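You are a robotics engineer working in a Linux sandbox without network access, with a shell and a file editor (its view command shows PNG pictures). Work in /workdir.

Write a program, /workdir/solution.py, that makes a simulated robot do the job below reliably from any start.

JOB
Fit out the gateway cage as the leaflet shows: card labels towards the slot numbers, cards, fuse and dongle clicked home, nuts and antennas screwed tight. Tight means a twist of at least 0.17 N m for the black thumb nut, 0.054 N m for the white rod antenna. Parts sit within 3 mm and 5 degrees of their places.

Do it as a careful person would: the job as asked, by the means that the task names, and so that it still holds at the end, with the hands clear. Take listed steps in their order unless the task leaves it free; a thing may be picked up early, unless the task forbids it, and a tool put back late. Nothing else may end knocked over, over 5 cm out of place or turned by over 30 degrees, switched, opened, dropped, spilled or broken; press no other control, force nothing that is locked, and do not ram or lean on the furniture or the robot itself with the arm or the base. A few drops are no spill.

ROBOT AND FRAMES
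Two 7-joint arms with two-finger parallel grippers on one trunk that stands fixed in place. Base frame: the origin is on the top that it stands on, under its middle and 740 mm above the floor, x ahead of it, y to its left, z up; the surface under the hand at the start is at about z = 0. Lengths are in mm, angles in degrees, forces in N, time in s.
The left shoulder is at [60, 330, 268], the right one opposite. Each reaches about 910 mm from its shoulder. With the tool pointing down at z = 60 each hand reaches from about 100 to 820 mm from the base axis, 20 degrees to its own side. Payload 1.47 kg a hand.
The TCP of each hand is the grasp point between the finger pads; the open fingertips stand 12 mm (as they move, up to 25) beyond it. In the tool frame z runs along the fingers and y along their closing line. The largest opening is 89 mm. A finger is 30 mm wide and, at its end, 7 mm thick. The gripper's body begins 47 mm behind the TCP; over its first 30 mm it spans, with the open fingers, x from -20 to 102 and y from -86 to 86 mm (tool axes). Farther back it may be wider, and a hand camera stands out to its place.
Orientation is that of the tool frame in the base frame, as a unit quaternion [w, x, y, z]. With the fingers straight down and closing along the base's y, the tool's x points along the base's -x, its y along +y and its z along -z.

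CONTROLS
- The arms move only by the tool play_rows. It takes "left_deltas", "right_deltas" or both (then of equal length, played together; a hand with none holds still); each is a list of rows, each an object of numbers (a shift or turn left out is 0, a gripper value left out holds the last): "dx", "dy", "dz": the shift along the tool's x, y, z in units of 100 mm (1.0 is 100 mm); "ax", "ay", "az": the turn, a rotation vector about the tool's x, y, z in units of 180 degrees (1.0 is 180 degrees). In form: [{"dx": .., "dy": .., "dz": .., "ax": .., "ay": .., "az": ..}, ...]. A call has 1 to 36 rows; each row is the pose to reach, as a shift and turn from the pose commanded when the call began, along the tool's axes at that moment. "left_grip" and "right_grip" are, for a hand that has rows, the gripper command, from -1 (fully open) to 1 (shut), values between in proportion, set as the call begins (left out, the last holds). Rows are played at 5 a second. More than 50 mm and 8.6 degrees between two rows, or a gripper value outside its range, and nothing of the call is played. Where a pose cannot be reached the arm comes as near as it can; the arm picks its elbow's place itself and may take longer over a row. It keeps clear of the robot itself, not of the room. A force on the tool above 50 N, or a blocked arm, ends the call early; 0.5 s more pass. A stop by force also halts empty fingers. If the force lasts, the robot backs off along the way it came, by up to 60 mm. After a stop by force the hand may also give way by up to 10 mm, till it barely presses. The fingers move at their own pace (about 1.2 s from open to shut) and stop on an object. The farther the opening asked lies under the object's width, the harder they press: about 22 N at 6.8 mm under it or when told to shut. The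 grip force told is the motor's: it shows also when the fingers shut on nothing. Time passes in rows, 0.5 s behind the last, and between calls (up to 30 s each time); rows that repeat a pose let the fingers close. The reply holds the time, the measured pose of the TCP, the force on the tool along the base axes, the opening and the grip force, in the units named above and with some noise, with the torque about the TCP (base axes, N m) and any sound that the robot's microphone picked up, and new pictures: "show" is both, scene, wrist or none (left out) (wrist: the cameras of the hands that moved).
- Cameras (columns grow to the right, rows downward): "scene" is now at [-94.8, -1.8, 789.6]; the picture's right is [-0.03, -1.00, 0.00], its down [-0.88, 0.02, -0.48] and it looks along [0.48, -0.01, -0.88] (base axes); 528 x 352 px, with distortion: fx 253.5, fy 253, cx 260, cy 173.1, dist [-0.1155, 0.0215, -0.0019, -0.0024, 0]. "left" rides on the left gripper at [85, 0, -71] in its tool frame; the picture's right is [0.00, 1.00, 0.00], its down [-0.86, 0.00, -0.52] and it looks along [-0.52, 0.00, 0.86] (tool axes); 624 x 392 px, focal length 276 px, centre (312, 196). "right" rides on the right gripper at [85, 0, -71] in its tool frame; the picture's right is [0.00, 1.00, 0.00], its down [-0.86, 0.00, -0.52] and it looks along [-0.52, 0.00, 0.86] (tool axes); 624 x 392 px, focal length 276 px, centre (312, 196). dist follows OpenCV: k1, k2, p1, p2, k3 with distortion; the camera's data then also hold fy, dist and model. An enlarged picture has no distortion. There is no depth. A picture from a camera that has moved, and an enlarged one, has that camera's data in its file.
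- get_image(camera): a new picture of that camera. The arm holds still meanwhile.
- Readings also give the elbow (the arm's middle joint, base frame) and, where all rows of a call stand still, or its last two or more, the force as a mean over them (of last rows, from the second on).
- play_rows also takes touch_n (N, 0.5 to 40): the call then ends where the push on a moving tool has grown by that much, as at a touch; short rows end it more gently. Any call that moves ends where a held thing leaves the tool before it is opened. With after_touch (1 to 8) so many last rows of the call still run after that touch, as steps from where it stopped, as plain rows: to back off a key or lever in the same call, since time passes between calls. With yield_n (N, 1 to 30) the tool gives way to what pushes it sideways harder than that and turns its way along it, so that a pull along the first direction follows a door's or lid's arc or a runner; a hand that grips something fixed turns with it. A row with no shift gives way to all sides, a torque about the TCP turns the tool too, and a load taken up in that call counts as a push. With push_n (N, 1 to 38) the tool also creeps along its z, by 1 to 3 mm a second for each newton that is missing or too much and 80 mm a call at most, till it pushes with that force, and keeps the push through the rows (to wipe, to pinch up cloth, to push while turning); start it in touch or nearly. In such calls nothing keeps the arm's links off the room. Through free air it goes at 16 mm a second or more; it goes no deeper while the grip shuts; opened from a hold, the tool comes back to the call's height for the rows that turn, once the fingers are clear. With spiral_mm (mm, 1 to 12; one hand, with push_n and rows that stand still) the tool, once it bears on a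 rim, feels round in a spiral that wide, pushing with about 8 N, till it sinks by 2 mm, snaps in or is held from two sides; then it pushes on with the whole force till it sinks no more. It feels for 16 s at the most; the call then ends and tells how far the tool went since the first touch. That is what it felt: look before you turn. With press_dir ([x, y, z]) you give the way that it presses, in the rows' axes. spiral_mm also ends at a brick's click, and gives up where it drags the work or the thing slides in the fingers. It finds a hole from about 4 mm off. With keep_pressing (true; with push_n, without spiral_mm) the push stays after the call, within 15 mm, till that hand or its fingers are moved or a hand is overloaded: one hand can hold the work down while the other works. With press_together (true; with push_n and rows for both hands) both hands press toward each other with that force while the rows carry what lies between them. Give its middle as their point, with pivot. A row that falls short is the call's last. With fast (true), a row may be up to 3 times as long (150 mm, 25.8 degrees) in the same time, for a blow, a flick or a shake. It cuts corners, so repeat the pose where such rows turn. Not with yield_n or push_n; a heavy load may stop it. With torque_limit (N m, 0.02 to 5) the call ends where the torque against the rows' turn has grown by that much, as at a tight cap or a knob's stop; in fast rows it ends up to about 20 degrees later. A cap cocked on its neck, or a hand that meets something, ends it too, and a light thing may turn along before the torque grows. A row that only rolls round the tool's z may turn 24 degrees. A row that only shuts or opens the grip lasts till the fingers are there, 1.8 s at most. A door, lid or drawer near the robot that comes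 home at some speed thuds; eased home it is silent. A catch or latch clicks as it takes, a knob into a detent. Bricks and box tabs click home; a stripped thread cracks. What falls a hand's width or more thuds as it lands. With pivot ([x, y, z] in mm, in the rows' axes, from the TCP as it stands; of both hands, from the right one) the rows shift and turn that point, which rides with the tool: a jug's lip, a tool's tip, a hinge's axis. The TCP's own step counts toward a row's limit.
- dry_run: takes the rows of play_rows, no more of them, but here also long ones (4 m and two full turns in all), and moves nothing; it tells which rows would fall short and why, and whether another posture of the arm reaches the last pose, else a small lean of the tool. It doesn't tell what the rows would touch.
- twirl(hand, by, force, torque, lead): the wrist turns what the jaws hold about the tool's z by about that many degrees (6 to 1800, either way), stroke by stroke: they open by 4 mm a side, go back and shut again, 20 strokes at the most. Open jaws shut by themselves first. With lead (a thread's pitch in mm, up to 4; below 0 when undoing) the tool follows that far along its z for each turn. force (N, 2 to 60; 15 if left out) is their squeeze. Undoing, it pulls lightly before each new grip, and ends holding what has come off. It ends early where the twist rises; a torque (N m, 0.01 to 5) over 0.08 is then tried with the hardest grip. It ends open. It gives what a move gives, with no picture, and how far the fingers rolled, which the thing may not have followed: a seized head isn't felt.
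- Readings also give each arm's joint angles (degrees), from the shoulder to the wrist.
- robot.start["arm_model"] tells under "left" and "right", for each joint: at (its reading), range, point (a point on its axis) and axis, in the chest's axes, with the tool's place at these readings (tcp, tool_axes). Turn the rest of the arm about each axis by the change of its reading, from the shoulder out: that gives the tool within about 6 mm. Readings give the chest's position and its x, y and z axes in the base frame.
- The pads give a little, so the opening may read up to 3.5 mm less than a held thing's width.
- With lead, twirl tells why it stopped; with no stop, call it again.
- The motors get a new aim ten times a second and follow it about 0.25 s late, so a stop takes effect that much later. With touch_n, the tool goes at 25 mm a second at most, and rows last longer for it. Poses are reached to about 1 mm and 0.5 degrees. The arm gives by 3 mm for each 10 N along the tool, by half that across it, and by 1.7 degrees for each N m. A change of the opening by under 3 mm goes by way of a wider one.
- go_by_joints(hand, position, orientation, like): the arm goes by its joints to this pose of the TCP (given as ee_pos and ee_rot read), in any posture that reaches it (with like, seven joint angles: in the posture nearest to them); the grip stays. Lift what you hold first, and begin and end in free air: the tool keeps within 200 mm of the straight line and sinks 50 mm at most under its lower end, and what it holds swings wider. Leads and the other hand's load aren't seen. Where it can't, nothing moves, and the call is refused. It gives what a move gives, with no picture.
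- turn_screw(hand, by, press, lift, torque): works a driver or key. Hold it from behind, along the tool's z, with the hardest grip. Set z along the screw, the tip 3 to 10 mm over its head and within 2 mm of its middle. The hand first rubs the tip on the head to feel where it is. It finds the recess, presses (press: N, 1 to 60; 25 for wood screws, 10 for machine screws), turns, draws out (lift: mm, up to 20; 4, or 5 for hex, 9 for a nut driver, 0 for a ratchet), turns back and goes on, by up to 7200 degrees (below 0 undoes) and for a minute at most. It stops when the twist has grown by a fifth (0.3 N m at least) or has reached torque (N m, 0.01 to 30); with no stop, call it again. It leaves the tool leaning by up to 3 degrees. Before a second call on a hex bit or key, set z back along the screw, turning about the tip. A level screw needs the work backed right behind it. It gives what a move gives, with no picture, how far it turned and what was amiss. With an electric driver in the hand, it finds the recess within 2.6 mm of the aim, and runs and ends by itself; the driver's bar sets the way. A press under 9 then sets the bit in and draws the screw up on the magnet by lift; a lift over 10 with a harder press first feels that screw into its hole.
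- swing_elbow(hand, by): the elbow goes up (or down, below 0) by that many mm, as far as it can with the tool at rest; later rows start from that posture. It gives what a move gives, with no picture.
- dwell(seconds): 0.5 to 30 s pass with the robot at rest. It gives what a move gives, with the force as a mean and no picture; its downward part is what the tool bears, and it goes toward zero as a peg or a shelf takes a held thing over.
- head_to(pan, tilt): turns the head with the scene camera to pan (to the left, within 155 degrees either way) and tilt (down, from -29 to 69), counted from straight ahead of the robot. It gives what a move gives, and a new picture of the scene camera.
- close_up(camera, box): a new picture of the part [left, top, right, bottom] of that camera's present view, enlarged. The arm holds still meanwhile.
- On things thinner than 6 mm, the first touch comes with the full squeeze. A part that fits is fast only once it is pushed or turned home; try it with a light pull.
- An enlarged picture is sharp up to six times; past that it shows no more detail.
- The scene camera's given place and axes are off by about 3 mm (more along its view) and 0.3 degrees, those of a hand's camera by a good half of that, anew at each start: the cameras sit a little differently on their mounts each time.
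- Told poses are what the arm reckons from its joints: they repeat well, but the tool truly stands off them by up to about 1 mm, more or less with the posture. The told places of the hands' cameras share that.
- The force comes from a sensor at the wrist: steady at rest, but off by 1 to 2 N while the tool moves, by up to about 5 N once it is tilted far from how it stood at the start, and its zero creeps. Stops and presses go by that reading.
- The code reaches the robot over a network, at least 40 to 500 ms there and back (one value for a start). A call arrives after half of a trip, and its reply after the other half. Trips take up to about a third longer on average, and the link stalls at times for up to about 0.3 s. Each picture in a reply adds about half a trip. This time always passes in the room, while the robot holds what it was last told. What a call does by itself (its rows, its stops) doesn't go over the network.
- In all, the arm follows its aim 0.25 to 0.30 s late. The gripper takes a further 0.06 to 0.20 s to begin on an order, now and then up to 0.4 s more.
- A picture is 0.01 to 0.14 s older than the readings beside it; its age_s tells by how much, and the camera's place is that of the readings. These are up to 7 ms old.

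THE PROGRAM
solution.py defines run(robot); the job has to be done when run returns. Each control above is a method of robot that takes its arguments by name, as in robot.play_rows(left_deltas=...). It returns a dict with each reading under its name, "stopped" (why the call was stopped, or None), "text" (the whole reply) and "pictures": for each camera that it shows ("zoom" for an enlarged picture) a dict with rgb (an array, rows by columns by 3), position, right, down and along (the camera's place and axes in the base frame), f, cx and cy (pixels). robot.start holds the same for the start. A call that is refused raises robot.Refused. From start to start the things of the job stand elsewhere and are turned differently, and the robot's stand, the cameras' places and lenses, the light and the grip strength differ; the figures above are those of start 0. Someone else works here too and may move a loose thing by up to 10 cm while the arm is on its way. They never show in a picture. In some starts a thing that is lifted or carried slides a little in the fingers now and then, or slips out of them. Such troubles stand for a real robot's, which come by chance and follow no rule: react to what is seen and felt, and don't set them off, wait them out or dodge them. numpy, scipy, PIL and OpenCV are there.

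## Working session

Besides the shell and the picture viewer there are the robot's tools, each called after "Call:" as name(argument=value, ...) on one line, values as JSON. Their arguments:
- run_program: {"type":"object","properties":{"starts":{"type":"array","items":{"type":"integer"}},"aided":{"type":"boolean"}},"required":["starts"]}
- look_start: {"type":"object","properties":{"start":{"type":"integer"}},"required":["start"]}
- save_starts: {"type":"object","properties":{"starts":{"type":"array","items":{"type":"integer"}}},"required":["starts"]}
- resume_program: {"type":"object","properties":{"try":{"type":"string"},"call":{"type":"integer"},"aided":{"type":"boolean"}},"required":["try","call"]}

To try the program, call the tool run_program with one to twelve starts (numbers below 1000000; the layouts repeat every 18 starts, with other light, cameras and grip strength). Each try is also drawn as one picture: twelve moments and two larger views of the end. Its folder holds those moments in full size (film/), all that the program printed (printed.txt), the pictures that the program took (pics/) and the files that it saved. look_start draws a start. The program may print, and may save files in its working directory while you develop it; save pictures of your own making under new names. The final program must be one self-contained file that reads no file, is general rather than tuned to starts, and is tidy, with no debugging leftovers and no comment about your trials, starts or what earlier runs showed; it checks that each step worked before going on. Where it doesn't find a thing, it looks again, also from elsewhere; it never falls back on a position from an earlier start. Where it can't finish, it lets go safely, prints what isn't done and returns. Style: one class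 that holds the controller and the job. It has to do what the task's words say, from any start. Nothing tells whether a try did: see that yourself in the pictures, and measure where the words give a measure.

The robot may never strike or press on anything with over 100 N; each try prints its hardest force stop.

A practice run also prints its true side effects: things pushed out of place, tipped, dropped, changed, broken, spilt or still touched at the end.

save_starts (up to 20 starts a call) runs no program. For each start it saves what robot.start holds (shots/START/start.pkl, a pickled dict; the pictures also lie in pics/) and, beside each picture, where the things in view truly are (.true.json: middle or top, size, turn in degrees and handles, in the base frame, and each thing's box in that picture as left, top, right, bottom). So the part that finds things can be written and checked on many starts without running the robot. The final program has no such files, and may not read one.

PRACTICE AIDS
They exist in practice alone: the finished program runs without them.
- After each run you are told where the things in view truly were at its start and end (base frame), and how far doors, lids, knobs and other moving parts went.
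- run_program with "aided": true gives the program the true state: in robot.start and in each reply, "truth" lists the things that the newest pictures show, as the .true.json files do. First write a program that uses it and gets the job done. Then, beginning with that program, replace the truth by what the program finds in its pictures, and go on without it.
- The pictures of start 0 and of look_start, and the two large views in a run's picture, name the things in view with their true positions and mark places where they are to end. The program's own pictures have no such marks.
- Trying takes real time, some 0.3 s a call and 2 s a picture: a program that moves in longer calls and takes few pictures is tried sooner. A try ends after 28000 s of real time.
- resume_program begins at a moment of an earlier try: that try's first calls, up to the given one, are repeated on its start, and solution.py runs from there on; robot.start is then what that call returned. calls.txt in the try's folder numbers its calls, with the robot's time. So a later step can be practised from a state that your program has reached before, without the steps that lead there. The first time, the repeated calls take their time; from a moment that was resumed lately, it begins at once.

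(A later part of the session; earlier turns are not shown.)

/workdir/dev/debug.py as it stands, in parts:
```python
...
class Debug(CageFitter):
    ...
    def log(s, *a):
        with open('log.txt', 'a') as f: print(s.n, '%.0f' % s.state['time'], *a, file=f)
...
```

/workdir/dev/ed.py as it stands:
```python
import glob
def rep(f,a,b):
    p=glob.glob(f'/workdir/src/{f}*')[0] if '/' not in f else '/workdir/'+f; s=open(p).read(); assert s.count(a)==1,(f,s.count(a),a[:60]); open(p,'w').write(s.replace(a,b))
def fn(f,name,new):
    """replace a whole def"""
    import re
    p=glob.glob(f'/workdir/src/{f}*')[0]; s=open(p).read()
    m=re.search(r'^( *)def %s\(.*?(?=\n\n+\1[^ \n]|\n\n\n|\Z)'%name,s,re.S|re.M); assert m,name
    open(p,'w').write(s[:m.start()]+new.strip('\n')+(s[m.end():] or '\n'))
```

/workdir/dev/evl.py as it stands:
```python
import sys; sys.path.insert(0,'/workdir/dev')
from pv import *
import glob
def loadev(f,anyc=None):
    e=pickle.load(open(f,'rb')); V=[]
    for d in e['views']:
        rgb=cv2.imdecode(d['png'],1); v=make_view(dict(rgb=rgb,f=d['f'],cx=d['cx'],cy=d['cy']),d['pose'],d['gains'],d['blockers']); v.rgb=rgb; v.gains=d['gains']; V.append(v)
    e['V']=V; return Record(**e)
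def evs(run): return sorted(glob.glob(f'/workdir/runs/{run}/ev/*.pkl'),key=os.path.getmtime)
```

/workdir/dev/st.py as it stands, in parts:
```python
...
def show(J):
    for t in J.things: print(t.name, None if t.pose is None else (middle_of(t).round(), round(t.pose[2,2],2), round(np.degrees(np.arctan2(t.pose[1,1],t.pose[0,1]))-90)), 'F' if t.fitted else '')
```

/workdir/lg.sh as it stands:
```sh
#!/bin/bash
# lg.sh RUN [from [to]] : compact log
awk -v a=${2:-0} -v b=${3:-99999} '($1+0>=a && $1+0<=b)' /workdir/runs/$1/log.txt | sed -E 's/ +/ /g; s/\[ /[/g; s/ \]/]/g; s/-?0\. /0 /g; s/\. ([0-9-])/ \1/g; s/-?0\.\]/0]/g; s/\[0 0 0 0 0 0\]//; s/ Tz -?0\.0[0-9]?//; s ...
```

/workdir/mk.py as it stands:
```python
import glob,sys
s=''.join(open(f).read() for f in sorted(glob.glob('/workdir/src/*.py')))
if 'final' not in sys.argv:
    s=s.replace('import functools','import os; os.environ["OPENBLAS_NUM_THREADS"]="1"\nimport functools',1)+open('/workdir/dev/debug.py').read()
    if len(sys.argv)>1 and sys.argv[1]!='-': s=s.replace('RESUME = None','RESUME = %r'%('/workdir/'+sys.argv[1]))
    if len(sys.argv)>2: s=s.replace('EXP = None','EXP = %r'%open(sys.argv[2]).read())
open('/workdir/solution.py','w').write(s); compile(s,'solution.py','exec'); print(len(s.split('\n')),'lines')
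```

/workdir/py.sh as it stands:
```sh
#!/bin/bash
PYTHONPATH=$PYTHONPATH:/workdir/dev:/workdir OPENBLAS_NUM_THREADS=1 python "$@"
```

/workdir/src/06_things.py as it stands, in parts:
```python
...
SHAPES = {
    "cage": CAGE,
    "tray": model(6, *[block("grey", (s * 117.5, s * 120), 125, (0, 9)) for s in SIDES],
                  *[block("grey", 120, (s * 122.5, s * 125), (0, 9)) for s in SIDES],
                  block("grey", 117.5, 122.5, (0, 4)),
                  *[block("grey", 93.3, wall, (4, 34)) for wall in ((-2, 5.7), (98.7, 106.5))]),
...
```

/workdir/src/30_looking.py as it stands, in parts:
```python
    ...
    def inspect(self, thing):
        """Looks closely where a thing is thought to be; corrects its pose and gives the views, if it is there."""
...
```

```bash
cd /workdir; cat src/30_looking.py; W=170 ./lg.sh 021_start9 1095 1135 | grep -E "JUDGE"
```

```text
    # ------------------------------------------------------------ looking

    def size_up_room(self):
        """Finds the table's edges, which have walls and a shelf beside them, and the leaflet."""
        pictures = [straightened(self.call("head_to", pan=pan, tilt=58)["pictures"]["scene"]) for pan in (40, 0, -40)]
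        self.table = low, high = table_corners(pictures)
        self.room = joined([boxes((-900, 1200, -1500, 1500, -50, 0), (high[X], 1200, -1500, 1500, 0, 1500),
                                  (-900, 1200, high[Y] - 5, 1500, 0, 1500), (low[X] + 200, 1200, -1500, low[Y] - 35, 0, 1500)),
                            grown(moved(leaflet_pose(pictures, low, high), LEAFLET.solid), 8),
                            grown(joined([MAST] + [moved(shift(*arm.shoulder), COLUMN) for arm in self.arms.values()]), 3)])

    def snap(self, hand, points=None, margin=10.0):
        """A picture from a hand's camera, enlarged round the points if there are any."""
        if points is None:
            picture = self.call("get_image", camera=hand)["pictures"][hand]
        else:
            self.call("dwell", seconds=0.5)
            whole = self.robot.start["pictures"][hand]
            size = np.array(whole["rgb"].shape[1::-1])
            local = placed(inv(self.tool(hand) @ HAND_CAMERA), points)
            scale = whole["f"] / np.maximum(local[:, Z:], 30)
            uv = [whole["cx"], whole["cy"]] + scale * local[:, :2]
            low, high = np.clip((uv - margin * scale).min(0), 0, size), np.clip((uv + margin * scale).max(0), 0, size)
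            half = size / 2 * np.clip(((high - low) / size).max(), 0.2, 0.98)
            middle = np.clip((low + high) / 2, half, size - half)
            box = np.round([middle - half, middle + half]).astype(int).ravel().tolist()
            picture = self.call("close_up", camera=hand, box=box)["pictures"]["zoom"]
        blockers = joined([moved(self.tool(hand), grown(finger_boxes(self.opening(hand)), 0.7)),
                           *self.arm_boxes(OTHER[hand])])
        return Record(hand=hand, picture=picture, blockers=blockers)

    def view_of(self, shot):
        arm = self.arms[shot.hand]
        if arm.gains is None:
            arm.gains = white_balance([shot.picture, self.robot.start["pictures"][shot.hand]])
        return make_view(shot.picture, camera_pose(shot.picture) @ arm.camera_error, arm.gains, shot.blockers)

    def view_thing(self, hand, thing, margin=10.0, any_colour=False):
        """An enlarged view of a thing; close to the hand its edges may count whatever shade and sheen make of them."""
        view = self.view_of(self.snap(hand, placed(thing.pose, thing.shape.edges.point), margin))
        view.edge_colours |= any_colour * (2 ** len(COLOURS) - 1)
        return view

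    def aim_camera(self, target, eyes, penalty, worst=150.0):
        """Brings a camera to the best of the eye points, facing the target; gives its hand, or None."""
        cameras = shift(*eyes.T)
        cameras[:, :3, :3] = Rotation.from_rotvec(np.pi * unit(unit(target - eyes) + [1e-6, 0, 1])).as_matrix()
        rolls = np.array([turn(Z, roll) @ turn(X, -pitch) for roll in range(0, 360, 30) for pitch in (3, 14)])
        chains = (cameras[:, None] @ rolls @ inv(HAND_CAMERA)).reshape(-1, 1, 4, 4)
        for hand in HANDS[::1 if target[Y] > 0 else -1]:
            options = self.options(hand, chains, np.repeat(penalty, len(rolls)))
            options = list(itertools.islice(itertools.takewhile(lambda option: option.cost < worst, options), 17))
            if options:
                self.park(OTHER[hand])
                if self.take_up(options):
                    return hand
        return None

    def survey(self, low, high):
        """Pictures from above of a part of the table."""
        xs, ys = (np.linspace(low[k], high[k], int((high[k] - low[k]) / 175) + 2) for k in (X, Y))
        offsets = np.array([(x, y, 340) for x in (-170, -85, 0, 85) for y in (-100, 0, 100)], float)
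        shots = []
        for row, y in enumerate(ys):
            for x in xs[::1 if row % 2 else -1]:
                target = np.array([x, y, 0])
                hand = self.aim_camera(target, target + offsets, 0.25 * norm(offsets[:, :2]), 75)
                if hand:
                    shots.append(self.snap(hand))
        return shots

    def close_views(self, thing, count):
        """Enlarged views of a thing from directions that differ and show much of it."""
        middle, views = middle_of(thing), []
        tilt, heading, distance = (values.ravel() for values in np.meshgrid(
            (10, 24, 36), range(0, 360, 30), np.array([245, 295]) + max(thing.shape.radius - 80, 0)))
        directions = (turn(Z, heading) @ turn(Y, tilt))[:, :3, Z]
        eyes = middle + distance[:, None] * directions
        points = placed(thing.pose, self.random.permutation(thing.shape.edges.point)[:80])
        others = self.surroundings(thing, part="opaque")
        penalty = np.array([70 * hidden(eye, points, others).mean() for eye in eyes]) + 15 * (tilt < 20) + 0.1 * distance - 24
        penalty += self.random.uniform(0, 12, len(eyes))
        for _ in range(count):
            hand = self.aim_camera(middle, eyes, penalty)
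            if hand:
                views.append(self.view_thing(hand, thing, 14))
                penalty += 120 * np.maximum(directions @ unit(views[-1].eye - middle) - 0.7, 0)
        return views

    def right_way_round(self, thing, pose, proof, others):
        """The pose of a card or a tray, or its half turn, by all that was seen of it so far."""
        if thing.kind.endswith(("card", "tray")):
            thing.facing += np.subtract(*[telltales(thing, turned, proof, others) for turned in pose @ turn(Z, [0, 180])])
            pose, thing.facing = pose @ turn(Z, 180 * (thing.facing < 0)), min(abs(thing.facing), 20)
        return pose

    def judge(self, thing, views, slack, scales):
        """Fits a thing to views from where it is thought to be; a small one that fits badly may have tumbled."""
        shape, others = thing.shape, self.surroundings(thing, part="opaque")
        proof = evidence(shape, views, middle_of(thing), shape.radius + 12)
        best = fit(shape, thing.pose, proof, others, slack, scales, 1500)
        if thing.kind in SMALL and scales[0] > 2 and best.score < 0.7:
            tumbles = twist(np.pad(Rotation.random(60, self.random).as_rotvec(), ((0, 0), (3, 0))))
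            best = max([best] + [fit(shape, pose, proof, others, (8, 8, 8, 20, 20, 20), scales, 400)
                                 for pose in best.pose @ shift(*shape.centre) @ tumbles @ shift(*-shape.centre)],
                       key=lambda result: merit(shape, result, views, others) + 0.05 * (result is best))
        best.merit = merit(shape, best, views, others)
        best.pose = self.right_way_round(thing, best.pose, proof, others)
        return best

    def inspect(self, thing):
        """Looks closely where a thing is thought to be; corrects its pose and gives the views, if it is there."""
        views = self.close_views(thing, 2)
        result = self.judge(thing, views, loose_slack(thing.kind), (5, 2.5, 1.2, 0.6, 0.3))
        if result.merit < (FAIR_IF_SMALL if thing.kind in SMALL else FAIR) or foot(thing.shape, result.pose) < -5:
            return None
        thing.pose = result.pose
        return views

    def pick_out(self, thing, volume, views):
        """Settles on the likeliest place of a thing in a survey, after a closer look where that is in doubt."""
        others, refuted = self.surroundings(thing), []
        twins = [placed(self.seat_of(twin) if twin.fitted else twin.pose, twin.shape.centre[None])[0] for twin in self.things
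                 if twin.kind == thing.kind and twin is not thing and (twin.fitted or twin.pose is not None)]

        def apart_from(places):
            return all(norm(middle_of(thing) - place) > 8 for place in places)

        for candidate in candidates(thing, volume, views, others):
            thing.pose, thing.facing = candidate.pose, 0.0
            if candidate.merit > 0.15 and len(refuted) < 4 and apart_from(refuted + twins):
                refuted.append(middle_of(thing))
                if thing.kind in LEVEL:
                    thing.pose = levelled(self.judge(thing, views, loose_slack(thing.kind), (2, 1)).pose)
                if thing.kind in LEVEL or candidate.merit > SURE or self.inspect(thing) and apart_from(twins):
                    return True
        thing.pose = None
        return False

    def volume_of(self, views, low, high):
        return look_volume(views, *np.clip([low, high], *self.table + [[15], [-15]]), self.surroundings(part="opaque"))

    def find_cage(self, views):
        known = self.cage.pose
        if not self.pick_out(self.cage, self.volume_of(views, *self.table), views):
            self.cage.pose = known
            raise RuntimeError("the cage isn't to be seen")
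        self.cage_moved = False

    def find_all(self, shots):
        """Finds anew, in a survey of the whole table, all things that show."""
        views = [self.view_of(shot) for shot in shots]
        loose = self.trays + sorted((thing for thing in self.steps if not thing.fitted),
                                    key=lambda thing: PLAINEST_FIRST.index(thing.kind))
        known = [thing.pose for thing in loose]
        for thing in loose:
            thing.pose = None
        self.find_cage(views)
        for _, group in itertools.groupby(zip(loose, known), lambda pair: pair[0].kind in SMALL):
            volume = self.volume_of(views, *self.table)
            for thing, pose in group:
                thing.pose = pose
                self.pick_out(thing, volume, views)

    def calibrate(self, hand):
        """Finds how a camera sits on its hand, from views of the cage as the wrist rolls."""
        over = shift(*self.cage.pose[:2, 3], 215) @ turn(Z, np.arange(0, 360, 30)) @ turn(X, 180)
        chains = np.vstack([shift(x, 0, z) @ over for x in (0, -40, 40) for z in (0, 40)])[:, None]
        sweep = boxes((-115, 115, -115, 115, -130, -60), (-60, 60, -60, 60, -60, 25))
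        self.park(OTHER[hand])
        for option in itertools.islice(self.options(hand, chains, np.repeat([0, 5, 5, 10, 5, 10], 12), sweep), 1):
            views = [self.view_thing(hand, self.cage) for roll in (-150, -90, -30, 30, 90, 150)
                     if self.travel(hand, np.append(option.joints[0][:6], roll))]
            self.arms[hand].camera_error, self.cage.pose = mount_error(
                CAGE, levelled(self.cage.pose), evidence(CAGE, views), boxes(), (5, 5, 0.5, 0.1, 0.1, 3))

    def take_stock(self):
        """Surveys the table, calibrates the cameras and finds all things that show."""
        self.size_up_room()
        for hand in HANDS:
            self.grip(hand, 0)
        shots = self.survey(*self.table + [[130, 170], [-130, -170]])
        for hand, arm in self.arms.items():
            arm.gains = white_balance([shot.picture for shot in shots if shot.hand == hand] + [self.robot.start["pictures"][hand]])
        self.find_cage([self.view_of(shot) for shot in shots])
        for hand in HANDS:
            self.calibrate(hand)
        self.find_all(shots)

    def search_table(self):
        self.find_all(self.survey(*self.table + [[110], [-110]] + self.random.uniform(-30, 30, (2, 2))))

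    def search_around(self, thing):
        """Searches the part of the table where a thing last was; tells whether it is there."""
        centre, thing.pose = middle_of(thing)[:2], None
        shots = self.survey(*np.clip([centre - 110, centre + 110], *self.table + [[110], [-110]]))
        views = [self.view_of(shot) for shot in shots]
        return self.pick_out(thing, self.volume_of(views, centre - 240, centre + 240), views)

    def locate(self, thing):
        """Close views of a thing: where it was, else around there, else anywhere on the table."""
        for last in (False, True):
            for twin in self.steps:
                if thing.pose is None and twin.kind == thing.kind:
                    thing.pose, twin.pose = twin.pose, None
            views = thing.pose is not None and (self.inspect(thing) or self.search_around(thing) and self.inspect(thing))
            if views:
                return views
            if not last:
                self.search_table()
        raise RuntimeError(f"the {thing.name} isn't to be seen")
1100 1849 JUDGE nut 1 2 merit 0.50 score 0.57 n 202 at [314.2 -154.4 31.6] up 0.18 fc 0 moved [-14.6 10.7 -0.9 0.8 2.4 0]
1107 1862 JUDGE nut 2 2 merit 0.42 score 0.50 n 169 at [361.1 -150.4 14.3] up -0.08 fc 0 moved [0.1 5 17.9 133.7 119.6 -8.9]
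1114 1877 JUDGE nut 2 2 merit 0.34 score 0.48 n 218 at [257.2 468.3 6.2] up 0.02 fc 0 moved [3.7 -0.7 -1.8 -1.9 -3.3 0]
1121 1888 JUDGE nut 2 2 merit 0.16 score 0.29 n 151 at [302.6 -261.7 8.6] up 0.26 fc 0 moved [9.1 -0.8 1 -2.7 -15.9 -0.1]
1127 1895 JUDGE nut 2 2 merit 0.54 score 0.72 n 210 at [340.7 -151.6 47.] up -0.22 fc 0 moved [-27.1 -7.2 20.7 133.2 93.9 -9.3]
1134 1907 JUDGE yellow card of slot 3 2 merit 0.38 score 0.45 n 789 at [625.6 117.7 8.4] up 0.16 fc 20 moved [-0.2 0.1 0 0.1 -0.2 -0.1]
```

```bash
cd /workdir; cat src/07_views.py; sed -n 1,30p src/05_shapes.py
```

```text
# ---------------------------------------------------------------- pictures

EDGE_TURN = 10.0    # weight of an edge's direction against its place in a look-up
SHEET = 2000.0      # spacing that keeps views and colours apart in a look-up
UNHIDDEN = 15       # the bit of a pixel that the robot doesn't cover
MAT = np.array([86.0, 110.0, 122.0])


def white_balance(pictures):
    """Gains that bring the table's mat to its usual colour."""
    pixels = np.vstack([picture["rgb"][::6, ::6].reshape(-1, 3) for picture in pictures]) + 1.0
    blueness = pixels[:, 2] / pixels[:, 0]
    gains = MAT / np.median(pixels[blueness > np.percentile(blueness, 60)], 0)
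    return np.clip(gains / gains[1], 0.88, 1.12) * np.clip(gains[1], 0.8, 1.25)


def colour_bits(image):
    """For each pixel, one bit for each colour of the palette that it may be."""
    hue, saturation, value = cv2.split(cv2.cvtColor(image, cv2.COLOR_RGB2HSV))
    hue = (hue + 30) % 360 - 30
    bits = np.zeros(hue.shape, np.uint16)
    for bit, (name, (h0, h1, s0, s1, v0, v1)) in enumerate(PALETTE.items()):
        match = (hue >= h0) & (hue <= h1) & (saturation >= s0) & (saturation <= s1) & (value >= v0) & (value <= v1)
        if name == "black":
            match |= (saturation < 0.16) & (value < 92)
        bits |= match.astype(np.uint16) << bit
    return bits


def edge_bits(inside, outside):
    """The colours that an edge may bound: metal mirrors any, black shines grey and white is shaded."""
    value = inside.max(1)
    dull = np.ptp(inside, axis=1) < 0.16 * value
    return (colour_bits(np.vstack([inside, np.zeros((1, 3), np.float32)])[None])[0, :-1] | 1 << METAL | 1 << GREY
            | (dull & (value < np.minimum(outside.max(1), 130))) << BLACK
            | (dull & (value > 70) | (inside.min(1) > outside.min(1) + 25)) << WHITE)


def camera_pose(picture):
    pose = shift(*picture["position"])
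    axes = np.column_stack([picture["right"], picture["down"], picture["along"]])
    pose[:3, :3] = Rotation.from_matrix(axes).as_matrix()
    return pose


def pixels_at(image, uv):
    """Interpolated pixel values at a list of picture points."""
    count = len(uv)
    grid = np.resize(uv.astype(np.float32), (count // 1024 + 1, 1024, 2))
    values = cv2.remap(image, grid, None, cv2.INTER_LINEAR, borderMode=cv2.BORDER_REPLICATE)
    return values.reshape((-1,) + image.shape[2:])[:count]


def make_view(picture, pose, gains, blockers):
    """A picture with its colour classes and its edge points, each listed once for either side."""
    image = cv2.GaussianBlur(picture["rgb"].astype(np.float32), (0, 0), 0.9)
    gx, gy = (cv2.Scharr(image, cv2.CV_32F, *order, scale=1 / 32) for order in ((1, 0), (0, 1)))
    xx, yy, xy = dot(gx, gx), dot(gy, gy), dot(gx, gy)
    strength = np.sqrt((xx + yy + np.hypot(xx - yy, 2 * xy)) / 6)
    rows, columns = np.nonzero(strength[2:-2, 2:-2] > 1.2 + 3.5 * np.percentile(strength[::4, ::4], 25))
    at = (rows + 2, columns + 2)
    angle = np.arctan2(2 * xy[at], xx[at] - yy[at]) / 2
    uv, normal = np.column_stack(at[::-1]), np.column_stack([np.cos(angle), np.sin(angle)])
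    here, before, after = strength[at], pixels_at(strength, uv - normal), pixels_at(strength, uv + normal)
    crest = (here > before) & (here >= after)
    offset = (after - before)[crest] / (2 * (2 * here - before - after)[crest])
    uv, normal = uv[crest] + offset[:, None] * normal[crest], normal[crest]
    uv, normal = np.vstack([uv, uv]), np.vstack([normal, -normal])
    image *= gains
    inside, outside = pixels_at(image, uv - 2 * normal), pixels_at(image, uv + 2 * normal)
    view = Record(pose=pose, eye=pose[:3, 3], f=picture["f"], centre=np.array([picture["cx"], picture["cy"]]) - 0.5,
                  size=np.array(image.shape[1::-1]), blockers=blockers,
                  edges=np.column_stack([uv, EDGE_TURN * normal]), edge_colours=edge_bits(inside, outside))
    free = ~hidden(view.eye, view.eye + 700 * rays_of(view, 8), blockers)
    view.colours = (colour_bits(image) | 1 << UNHIDDEN) * full_size(view, free.astype(np.uint8))
    return view


def rays_of(view, step):
    """Lines of sight through a grid of pixels."""
    grid = (np.stack(np.meshgrid(*[np.arange(step / 2 - 0.5, n, step) for n in view.size]), -1) - view.centre) / view.f
    return rotated(view.pose, unit(np.dstack([grid, np.ones(grid.shape[:2])])))


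def full_size(view, grid):
    return cv2.resize(grid, view.size, interpolation=cv2.INTER_NEAREST)


def lowest_seen(view, solid):
    """For each pixel, the height down to which it looks steeply and past the boxes."""
    rays = 1000 * rays_of(view, 4)
    heights = view.eye[Z] + rays[..., Z] * free_share(view.eye, view.eye + rays, solid)
    return full_size(view, np.where(rays[..., Z] < -620, heights, np.inf).astype(np.float32))


def project(view, points):
    """Picture points, depths, and whether they fall inside the picture."""
    local = (points - view.eye) @ view.pose[:3, :3]
    depth = np.maximum(local[..., Z], 1.0)
    uv = view.centre + view.f * local[..., :2] / depth[..., None]
    return uv, depth, ((uv > 3) & (uv < view.size - 4)).all(-1) & (depth > 20)


def in_the_way(eye, centre, radius, solid):
    """Those boxes that may hide part of a ball from the eye."""
    half = solid[..., 4] + radius
    start, end = (dot(np.swapaxes(solid[..., :3], 1, 2), (point - solid[..., 3])[:, None]) for point in (eye, centre))
    pace = 1 / (end - start + 1e-12)
    enter, leave = (-start * pace - half * abs(pace)).max(1), (-start * pace + half * abs(pace)).min(1)
    return solid[np.maximum(enter, 0) < np.minimum(leave, 1)]


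def outline(shape, pose, eye, others):
    """Edge points of a model that an eye sees, with their outward normals, in the model's frame."""
    edges, back = shape.edges, inv(pose)
    local_eye = placed(back, eye[None])[0]
    sight = unit(local_eye - edges.point)
    front_a, front_b = dot(sight, edges.face_a) > 0, dot(sight, edges.face_b) > 0
    outward = unit(np.cross(edges.along, sight))
    outward[dot(outward, edges.face_a + edges.face_b) < 0] *= -1
    shown = np.where(edges.radius > 0, (front_a != front_b) | ~edges.face_a.any(1), front_a | front_b)
    index = np.flatnonzero(shown & (abs(dot(sight, edges.along)) < 0.97))
    points = edges.point[index] + edges.radius[index, None] * outward[index]
    others = in_the_way(eye, placed(pose, shape.centre[None])[0], shape.radius, others)
    free = ~hidden(local_eye, points, joined([shape.opaque, moved(back, others)]))
    return index[free], points[free], outward[index[free]]


def evidence(shape, views, around=None, reach=0.0):
    """The edge points of the views that have a model's colours, ready for look-up."""
    rows = [np.full((1, 4), -1e6)]
    for number, view in enumerate(views):
        near = True
        if around is not None:
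            uv, depth, _ = project(view, around)
            near = norm(view.edges[:, :2] - uv) < 1.6 * view.f * reach / depth
        for colour in np.unique(shape.edges.colour):
            chosen = near & (view.edge_colours >> colour & 1 > 0)
            rows.append(view.edges[chosen] + [SHEET * number, SHEET * colour, 0, 0])
    return Record(views=views, tree=cKDTree(np.vstack(rows), balanced_tree=False, compact_nodes=False))


def sightings(shape, pose, views, others, most):
    """The model's edge points that show in the views, as flat arrays."""
    rows, middle = [], placed(pose, shape.centre[None])[0]
    for number, view in enumerate(views):
        uv, depth, _ = project(view, middle)
        if (abs(uv - view.size / 2) < view.size / 2 + view.f * shape.radius / depth).all():
            index, points, outward = outline(shape, pose, view.eye, joined([others, view.blockers]))
            inside = project(view, placed(pose, points))[2]
            rows.append((np.full(inside.sum(), number), index[inside], points[inside], outward[inside]))
    if sum(len(row[0]) for row in rows) < 12:
        return None
    number, index, points, outward = map(np.concatenate, zip(*rows))
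    keep = np.random.default_rng(0).permutation(len(number))[:most]
    number, index = number[keep], index[keep]
    return Record(view=number, index=index, point=points[keep], outward=outward[keep], total=len(points),
                  sheet=SHEET * np.column_stack([number, shape.edges.colour[index]]),
                  camera=np.array([view.pose for view in views])[number],
                  f=np.array([view.f for view in views])[number],
                  centre=np.array([view.centre for view in views])[number])


def misfit(seen, pose, tree, reach):
    """How far out the nearest like edge lies from each sighted point (mm), and mm per pixel."""
    local = ((placed(pose, seen.point) - seen.camera[:, :3, 3])[:, None] @ seen.camera[:, :3, :3])[:, 0]
    normal = (rotated(pose, seen.outward)[:, None] @ seen.camera[:, :3, :2])[:, 0]
    depth = np.maximum(local[:, Z], 1.0)
    uv = seen.sheet + seen.centre + seen.f[:, None] * local[:, :2] / depth[:, None]
    pixel, normal = depth * norm(normal) / seen.f, unit(normal)
    distance, nearest = tree.query(np.column_stack([uv, EDGE_TURN * normal]),
                                   distance_upper_bound=6 + reach / np.median(pixel))
    found = tree.data[np.minimum(nearest, tree.n - 1)]
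    across = dot(found[:, :2] - uv, normal)
    beside = norm(found[:, :2] - uv - across[:, None] * normal)
    alike = (np.isfinite(distance) & (dot(found[:, 2:], normal) > 0.87 * EDGE_TURN)
             & (beside < 2 + 0.6 * reach / pixel))
    return np.where(alike, across * pixel, 1e3), pixel


def fit(shape, pose, proof, others, slack, scales=(4, 2, 1, 0.4), most=700, frame=np.eye(4)):
    """Moves a model onto the edges in the views, from coarse to fine scales (mm).

    slack is how far it may move along and about the axes of a frame within it (mm, degrees).
    """
    prior, axes = pose, frame[:3, :3].T
    strain = np.block([[axes, np.cross(frame[:3, 3], axes)], [np.zeros((3, 3)), np.degrees(axes)]]) / np.c_[list(slack)]
    stiffness = strain.T @ strain
    seen, seen_at = None, None
    for scale in scales:
        if seen is None or np.hypot(*apart(seen_at, pose)) > 3:
            seen, seen_at = sightings(shape, pose, proof.views, others, most), pose
        if seen is None:
            return Record(pose=pose, score=0.0, total=0, doubt=np.array(slack, float))
        slopes = np.column_stack([seen.outward, np.cross(seen.point, seen.outward)])
        for _ in range(6):
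            error, pixel = misfit(seen, pose, proof.tree, 2.5 * scale)
            width = np.maximum(scale, 0.7 * pixel)
            weight = np.exp(-0.5 * (error / (1.3 * width)) ** 2) / width ** 2 * min(1, 100 / len(error))
            curvature = slopes.T @ (weight[:, None] * slopes) + stiffness
            pull = slopes.T @ (weight * error) - stiffness @ untwist(inv(prior) @ pose)
            damping = np.diag(np.repeat([1, shape.radius ** 2], 3)) * 0.05 / scale ** 2
            step = np.linalg.solve(curvature + damping, pull)
            pose = pose @ twist(step)
            if norm(step[:3]) + shape.radius * norm(step[3:]) < 0.1 * scale:
                break
    error, pixel = misfit(seen, pose, proof.tree, 1.0)
    match = np.exp(-0.5 * (error / np.maximum(max(scales[-1], 0.5), 0.7 * pixel)) ** 2)
    doubt = np.sqrt(np.diag(np.linalg.inv(curvature))) * np.repeat([1, 180 / np.pi], 3)
    return Record(pose=pose, score=match.mean(), total=seen.total, doubt=doubt, seen=seen, match=match, error=error)



def mount_error(shape, pose, proof, others, slack):
    """How a camera truly sits against its told place, from its views of one thing all round."""
    stiffness = np.diag(1 / (np.array([*slack, 2, 2, 2, 0.3, 0.3, 0.3]) * np.tile(np.repeat([1, np.pi / 180], 3), 2)) ** 2)
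    seen = sightings(shape, pose, proof.views, others, 4000)
    told, total = seen.camera, np.zeros(12)
    point, outward = (dot((inv(told) @ pose)[:, :3], np.column_stack([rows, np.full(len(rows), one)])[:, None])
                      for rows, one in ((seen.point, 1), (seen.outward, 0)))
    slopes = np.column_stack([seen.outward, np.cross(seen.point, seen.outward), -outward, -np.cross(point, outward)])
    for scale in np.repeat([2, 1, 0.5, 0.3], 5):
        seen.camera = told @ twist(total[6:])
        error, pixel = misfit(seen, pose @ twist(total[:6]), proof.tree, 2.5 * scale)
        width = np.maximum(scale, 0.5 * pixel)
        weight = 0.2 * np.exp(-0.5 * (error / (1.3 * width)) ** 2) / width ** 2
        total += np.linalg.solve(slopes.T @ (weight[:, None] * slopes) + stiffness,
                                 slopes.T @ (weight * error) - stiffness @ total)
    return twist(total[6:]), pose @ twist(total[:6])

# ---------------------------------------------------------------- models of the things

# Ranges of hue, saturation and brightness.
PALETTE = {"red": (-14, 13, 0.33, 1, 25, 300), "orange": (15, 34, 0.4, 1, 45, 300), "brown": (14, 34, 0.22, 1, 30, 215),
           "yellow": (39, 62, 0.45, 1, 50, 300), "gold": (26, 72, 0.27, 1, 50, 300),
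           "olive": (28, 64, 0.11, 0.75, 20, 185), "green": (100, 158, 0.18, 1, 15, 300),
           "blue": (205.5, 228, 0.38, 1, 30, 300), "purple": (248, 290, 0.22, 1, 25, 300),
           "black": (-30, 330, 0, 1, 0, 55), "white": (-30, 330, 0, 0.14, 168, 400),
           "metal": (-30, 330, 0, 0.14, 145, 400), "grey": (-30, 330, 0, 0.14, 40, 175)}
COLOURS = list(PALETTE)
BLACK, WHITE, METAL, GREY = (COLOURS.index(name) for name in ("black", "white", "metal", "grey"))
IN_A_ROD = ((0.7, 0.7, 1), (0.93, 0.36, 1), (0.36, 0.93, 1))


def block(colour, x, y, z, rounded=0.0, solid=True):
    """A box; a single number stands for a span as far to both sides."""
    spans = np.array([(-s, s) if np.isscalar(s) else sorted(s) for s in (x, y, z)], float)
    return Record(colour=colour, spans=spans, rounded=rounded, solid=solid, rod=False)


def rod(colour, radius, z, x=0.0, y=0.0, solid=True):
    """A cylinder along z."""
    spans = np.array([(x - radius, x + radius), (y - radius, y + radius), z], float)
    return Record(colour=colour, spans=spans, rounded=0.0, solid=solid, rod=True)


def spread(half, step):
    count = int(2 * half / step + 0.41)
    return half * (2 * np.arange(count) + 1 - count) / max(count, 1)
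```

```bash
cd /workdir; sed -n '/^def merit/,/^def candidates/p' src/08_search.py | head -60; sed -n '/^def model/,/^def combined/p' src/05_shapes.py | tail -22; python - <<'E'
import glob,re,collections,numpy as np
D=collections.defaultdict(list)
for f in glob.glob('/workdir/runs/021_start*/log.txt'):
    if f.endswith(('start0/log.txt','start9/log.txt')): continue
    L=open(f).read().split('\n')
    for a,b in zip(L,L[1:]):
        m=re.match(r'\d+ \d+ JUDGE (\w+).* 2 merit ([\d.]+)',a)
        if m and ' PICK ' in b: D[m[1]].append(float(m[2]))
for k,v in D.items(): print(k,len(v),sorted(v)[:6],np.median(v))
E
```

```text
def merit(shape, result, views, others):
    """How well a fit is borne out by edges and colours, without being sunk into other things."""
    specks = moved(shift(*placed(result.pose, shape.faces.point[::3]).T), boxes((0,) * 6))
    buried = np.mean(gap(specks, others, 1) < 0)
    return (result.score * result.total / (result.total + 10) * np.clip(1.4 - 2.5 * buried, 0, 1)
            * np.sqrt(colour_match(shape, result.pose, views, others)))


def telltales(thing, pose, proof, others):
    """How well the views bear out what is on one side only: a card's fittings and contacts, a tray's outer rack."""
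    result = fit(thing.shape, pose, proof, others, (0.1,) * 6, (1.5 if thing.kind == "tray" else 0.5,), 6000)
    if not result.total:
        return 0.0
    (x, y, z), support = result.seen.point.T, result.match - 0.25
    sight = unit(placed(inv(pose), result.seen.camera[:, :3, 3]) - result.seen.point)
    raised = (y > 22) & (z > (10 if thing.kind == "tray" else np.where(sight[:, Z] > 0.3, 2.5, 4.5)))
    contacts = (abs(z + 62) < 0.5) & (abs(y) < 36) & (sight[:, X] > 0.3)
    return support[raised].sum() + 0.5 * support[contacts].sum()


def colour_match(shape, pose, views, others):
    """The share of a model's faces that have their colour in the views, small pieces counting more."""
    faces, hits, tries = shape.faces, np.zeros(len(COLOURS)), np.zeros(len(COLOURS))
    points, normals = placed(pose, faces.point), rotated(pose, faces.normal)
    middle = placed(pose, shape.centre[None])[0]
    lit = normals[:, Z] > np.where(np.isin(faces.colour, (WHITE, METAL)), 0.5, -0.1)
    for view in views:
        uv, _, inside = project(view, points)
        index = np.flatnonzero(inside & lit & (dot(normals, unit(view.eye - points)) > 0.35))
        solid = joined([moved(pose, shape.opaque), in_the_way(view.eye, middle, shape.radius, others)])
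        index = index[~hidden(view.eye, points[index], solid)]
        bits = view.colours[tuple(np.round(uv[index, ::-1]).astype(int).T)]
        np.add.at(hits, faces.colour[index], bits >> faces.colour[index] & 1)
        np.add.at(tries, faces.colour[index], bits >> UNHIDDEN)
    return (hits / np.sqrt(tries + 1)).sum() / max(np.sqrt(tries).sum(), 1)


def straightened(picture):
    """A picture of the head's camera without its lens's distortion."""
    lens, plain = (np.array([[picture["f"], 0, picture["cx"]], [0, fy, picture["cy"]], [0, 0, 1]])
                   for fy in (picture.get("fy", picture["f"]), picture["f"]))
    return {**picture, "rgb": cv2.undistort(picture["rgb"], lens, np.array(picture.get("dist", [0.0] * 5)), None, plain)}


def colours_at(picture, points):
    """A picture's colours where it shows the points, not a number for those outside it."""
    local = placed(inv(camera_pose(picture)), points.reshape(-1, 3))
    uv = [picture["cx"], picture["cy"]] + picture["f"] * local[:, :2] / np.maximum(local[:, Z:], 1)
    colours = pixels_at(cv2.blur(picture["rgb"], (3, 3)), uv) + 3.0
    colours[((uv < 0) | (uv > picture["rgb"].shape[1::-1])).any(1)] = np.nan
    return colours.reshape(points.shape)


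def table_corners(pictures):
    """The near right and the far left corner of the blue mat."""
    grid = np.stack(np.meshgrid(np.arange(-200, 1000, 4.0), np.arange(-1100, 1100, 4.0), [0.0]), -1)[:, :, 0]
    colours = np.array([colours_at(picture, grid) for picture in pictures])
    blueness = colours[..., 2] / colours[..., 0]
    usual = np.nanpercentile(blueness[:, norm(grid - [300, 0, 0]) < 350], 80)
    mat = cv2.morphologyEx((blueness > 0.87 * usual).any(0).astype(np.uint8), cv2.MORPH_OPEN, np.ones((7, 7)))
def model(step, *pieces):
    """Edge points, face points and boxes of a thing; pieces with no colour are only in the way."""
    seen = [piece for piece in pieces if piece.colour]
    edges = [(*edge, COLOURS.index(piece.colour)) for piece in seen for edge in piece_edges(piece, step)]
    faces = [(*face, COLOURS.index(piece.colour)) for piece in seen for face in piece_faces(piece, 2 * step)]
    bodies = [piece for piece in pieces if piece.solid]
    solid = boxes(*[piece.spans for piece in bodies])
    opaque = np.array([np.column_stack([box[:, :4], box[:, 4] * share - 0.3 - 0.35 * piece.rounded])
                       for box, piece in zip(solid, bodies)
                       for share in (IN_A_ROD[:1 + 2 * (box[X, 4] > 5)] if piece.rod else [1])])
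    low, high = (solid[..., 3] - solid[..., 4]).min(0), (solid[..., 3] + solid[..., 4]).max(0)
    return Record(edges=Record(**dict(zip(("point", "along", "face_a", "face_b", "radius", "colour"),
                                          map(np.array, zip(*edges))))),
                  faces=Record(**dict(zip(("point", "normal", "colour"), map(np.array, zip(*faces))))),
                  solid=solid, opaque=opaque, centre=(low + high) / 2, radius=norm(high - low) / 2)


def combined(shape, part, pose):
fan 8 [0.69, 0.76, 0.78, 0.81, 0.82, 0.83] 0.815
filter 8 [0.74, 0.79, 0.8, 0.81, 0.82, 0.82] 0.815
green 18 [0.42, 0.45, 0.64, 0.66, 0.66, 0.67] 0.71
red 8 [0.52, 0.53, 0.54, 0.57, 0.67, 0.71] 0.62
black 10 [0.42, 0.43, 0.51, 0.6, 0.61, 0.63] 0.62
yellow 8 [0.64, 0.69, 0.7, 0.71, 0.71, 0.77] 0.71
orange 8 [0.59, 0.6, 0.64, 0.67, 0.71, 0.76] 0.69
blue 8 [0.56, 0.6, 0.6, 0.61, 0.62, 0.64] 0.615
lock 8 [0.75, 0.76, 0.77, 0.82, 0.85, 0.89] 0.835
nut 40 [0.76, 0.81, 0.82, 0.82, 0.83, 0.84] 0.87
fuse 7 [0.61, 0.67, 0.8, 0.82, 0.83, 0.85] 0.82
dongle 10 [0.54, 0.67, 0.71, 0.79, 0.79, 0.81] 0.8
antenna 29 [0.67, 0.7, 0.7, 0.7, 0.7, 0.71] 0.74
```

```bash
cd /workdir; cat > /tmp/e.py <<'E'
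from ed import *
rep('08','''    """The share of a model's faces that have their colour in the views, small pieces counting more."""''','''    """The share of a model's faces that have their colour in the views; small pieces count more, the first must show."""''')
rep('08','''    return (hits / np.sqrt(tries + 1)).sum() / max(np.sqrt(tries).sum(), 1)''','''    first = faces.colour[0]
    return min((hits / np.sqrt(tries + 1)).sum() / max(np.sqrt(tries).sum(), 1), 4 * (hits[first] + 2) / (tries[first] + 2))''')
E
./py.sh /tmp/e.py; python mk.py; cat > /tmp/t.py <<'E'
from evl import *
import re,collections,inspect,solution
src=inspect.getsource(solution.colour_match).replace('return min(','return (').replace('def colour_match','def cm'); exec(src,vars(solution))
D=collections.defaultdict(list)
for run in sorted(glob.glob('/workdir/runs/02[01]_start*')):
    L=open(run+'/log.txt').read().split('\n')
    for a,b in zip(L,L[1:]):
        m=re.match(r'(\d+) \d+ JUDGE (\w+).* 2 merit ([\d.]+)',a)
        if m and ' PICK ' in b:
            try: e=loadev(run+'/ev/%04d_J2.pkl'%int(m[1]))
            except Exception: continue
            x,y=solution.cm(SHAPES[e.kind],e.pose,e.V,e.others); D[m[2]].append((round(float(y),2),round(float(x),2),float(m[3]),run[15:].replace('_start','/'),m[1]))
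for k,v in D.items(): print(k,len(v),sorted(v)[:3], sorted(v,key=lambda r:r[2])[:2])
E
time ./py.sh /tmp/t.py | tr -d "'"
```

```text
2011 lines
fan 21 [(2.65, 0.78, 0.76, 21/12, 176), (3.29, 0.92, 0.82, 21/13, 159), (3.34, 0.84, 0.77, 20/8, 188)] [(3.8, 0.94, 0.64, 21/0, 153), (3.52, 0.91, 0.69, 21/15, 143)]
filter 20 [(2.91, 0.72, 0.74, 21/13, 198), (3.52, 0.87, 0.81, 21/15, 186), (3.56, 0.88, 0.79, 20/7, 201)] [(2.91, 0.72, 0.74, 21/13, 198), (3.79, 0.94, 0.78, 20/2, 249)]
green 43 [(2.62, 0.69, 0.42, 21/14, 270), (3.35, 0.84, 0.64, 20/7, 244), (3.35, 0.86, 0.71, 20/7, 261)] [(2.62, 0.69, 0.42, 21/14, 270), (3.84, 0.8, 0.45, 21/14, 292)]
red 21 [(3.38, 0.85, 0.69, 20/1, 377), (3.42, 0.86, 0.62, 20/7, 346), (3.42, 0.86, 0.7, 20/7, 326)] [(3.87, 0.76, 0.52, 21/8, 295), (3.89, 0.72, 0.53, 21/14, 335)]
black 22 [(2.3, 0.6, 0.42, 21/1, 370), (3.27, 0.64, 0.43, 21/8, 338), (3.78, 0.83, 0.66, 20/2, 399)] [(2.3, 0.6, 0.42, 21/1, 370), (3.27, 0.64, 0.43, 21/8, 338)]
yellow 28 [(0.06, 0.72, 0.38, 21/9, 1134), (0.07, 0.72, 0.41, 21/9, 1270), (3.04, 0.87, 0.7, 21/0, 478)] [(0.06, 0.72, 0.38, 21/9, 1134), (0.07, 0.72, 0.41, 21/9, 1270)]
orange 16 [(3.11, 0.79, 0.64, 21/11, 483), (3.91, 0.94, 0.71, 21/10, 481), (3.92, 0.92, 0.67, 21/12, 481)] [(3.98, 0.73, 0.59, 21/1, 494), (3.98, 0.71, 0.6, 20/3, 454)]
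blue 17 [(2.96, 0.77, 0.56, 21/10, 546), (3.04, 0.64, 0.53, 20/1, 606), (3.17, 0.71, 0.52, 20/7, 594)] [(3.17, 0.71, 0.52, 20/7, 594), (3.04, 0.64, 0.53, 20/1, 606)]
lock 39 [(3.48, 0.87, 0.86, 20/7, 727), (3.61, 0.9, 0.91, 20/6, 635), (3.62, 0.9, 0.9, 20/5, 988)] [(3.91, 0.98, 0.71, 20/5, 969), (3.89, 0.97, 0.71, 20/8, 691)]
nut 58 [(3.84, 0.95, 0.85, 20/2, 852), (3.84, 0.96, 0.82, 21/12, 810), (3.97, 0.99, 0.82, 21/1, 788)] [(4.0, 1.0, 0.76, 21/10, 733), (4.0, 1.0, 0.77, 20/3, 641)]
fuse 19 [(2.67, 0.65, 0.34, 20/1, 1018), (2.78, 0.68, 0.36, 20/1, 958), (2.8, 0.69, 0.37, 20/1, 987)] [(2.67, 0.65, 0.34, 20/1, 1018), (2.78, 0.68, 0.36, 20/1, 958)]
dongle 13 [(3.01, 0.75, 0.67, 21/10, 972), (3.95, 0.98, 0.79, 21/10, 912), (3.95, 0.98, 0.89, 21/13, 978)] [(4.0, 1.0, 0.54, 21/12, 891), (3.01, 0.75, 0.67, 21/10, 972)]
antenna 41 [(2.0, 0.66, 0.67, 21/13, 1003), (2.57, 0.62, 0.48, 20/2, 1170), (2.83, 0.83, 0.75, 20/3, 876)] [(2.57, 0.62, 0.48, 20/2, 1170), (3.86, 0.96, 0.5, 20/6, 1035)]
real	0m28.824s
user	0m27.685s
sys	0m0.754s
```

```bash
cd /workdir; python - <<'E'
import glob,re,collections,numpy as np
D=collections.defaultdict(list)
for f in sorted(glob.glob('/workdir/runs/02[01]_start*/log.txt')):
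    L=open(f).read().split('\n'); part=None
    for i,b in enumerate(L):
        if ' PART ' in b: part=b.split()[3]
        if "'touch_n': 30" in b:
            F=lambda l: float(re.search(r' F \[(.*?)\]',l)[1].split()[2])
            if "'touch_n': 4" in L[i-1]: D[part].append((round(F(L[i-3])-F(L[i-1]),1),round(F(L[i-3])-F(b),1),'T'*('TOUCH' in L[i-1]),f[15:-8].replace('_start','/'),b.split()[0]))
for k,v in D.items(): print(k,len(v),np.median([x[0] for x in v]),sorted(v)[-3:],[x for x in v if x[2]])
E
```

```text
fan 21 1.0 [(1.2, 1.2, '', '20/6', '167'), (1.4, 1.3, '', '21/0', '164'), (1.5, 1.2, '', '20/7', '171')] []
filter 20 0.35 [(0.6, 0.7, '', '21/15', '196'), (0.7, 0.6, '', '21/13', '209'), (0.7, 0.8, '', '21/0', '204')] []
green 36 0.75 [(0.9, 0.8, '', '20/8', '608'), (0.9, 1.0, '', '20/2', '300'), (1.5, 1.4, '', '21/12', '619')] []
red 19 0.7 [(0.9, 0.8, '', '20/9', '323'), (0.9, 1.2, '', '20/7', '379'), (1.1, 1.0, '', '21/8', '306')] []
black 19 0.7 [(1.1, 0.9, '', '20/3', '339'), (1.1, 1.0, '', '21/9', '327'), (1.2, 1.1, '', '20/8', '388')] []
yellow 19 0.8 [(2.1, 2.1, '', '21/9', '906'), (2.1, 3.9, 'T', '21/0', '489'), (3.0, 3.1, '', '21/9', '608')] [(2.1, 3.9, 'T', '21/0', '489')]
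orange 16 0.9 [(1.0, 0.9, '', '21/11', '495'), (1.0, 1.2, '', '20/3', '464'), (1.1, 0.9, '', '20/1', '575')] []
blue 15 0.7 [(1.1, 0.8, '', '21/1', '547'), (1.3, 1.1, '', '20/1', '616'), (1.3, 1.4, '', '20/3', '508')] []
lock 12 0.9 [(1.0, 1.0, '', '21/1', '655'), (1.1, 1.2, '', '21/14', '719'), (1.3, 1.2, '', '21/13', '715')] []
nut 35 0.2 [(0.5, 0.5, '', '21/10', '745'), (0.6, 0.5, '', '21/11', '1197'), (0.6, 0.5, '', '21/12', '724')] []
fuse 10 0.1 [(0.3, -0.2, '', '21/12', '861'), (0.3, 0.4, '', '21/13', '908'), (0.3, 0.5, '', '21/15', '849')] []
dongle 10 0.2 [(0.3, 0.2, '', '21/15', '889'), (0.3, 0.4, '', '21/10', '943'), (0.4, 0.6, '', '21/8', '859')] []
antenna 20 0.2 [(0.6, 0.1, '', '21/12', '1009'), (0.6, 0.5, '', '21/13', '1015'), (0.7, 0.4, '', '21/8', '1004')] []
```

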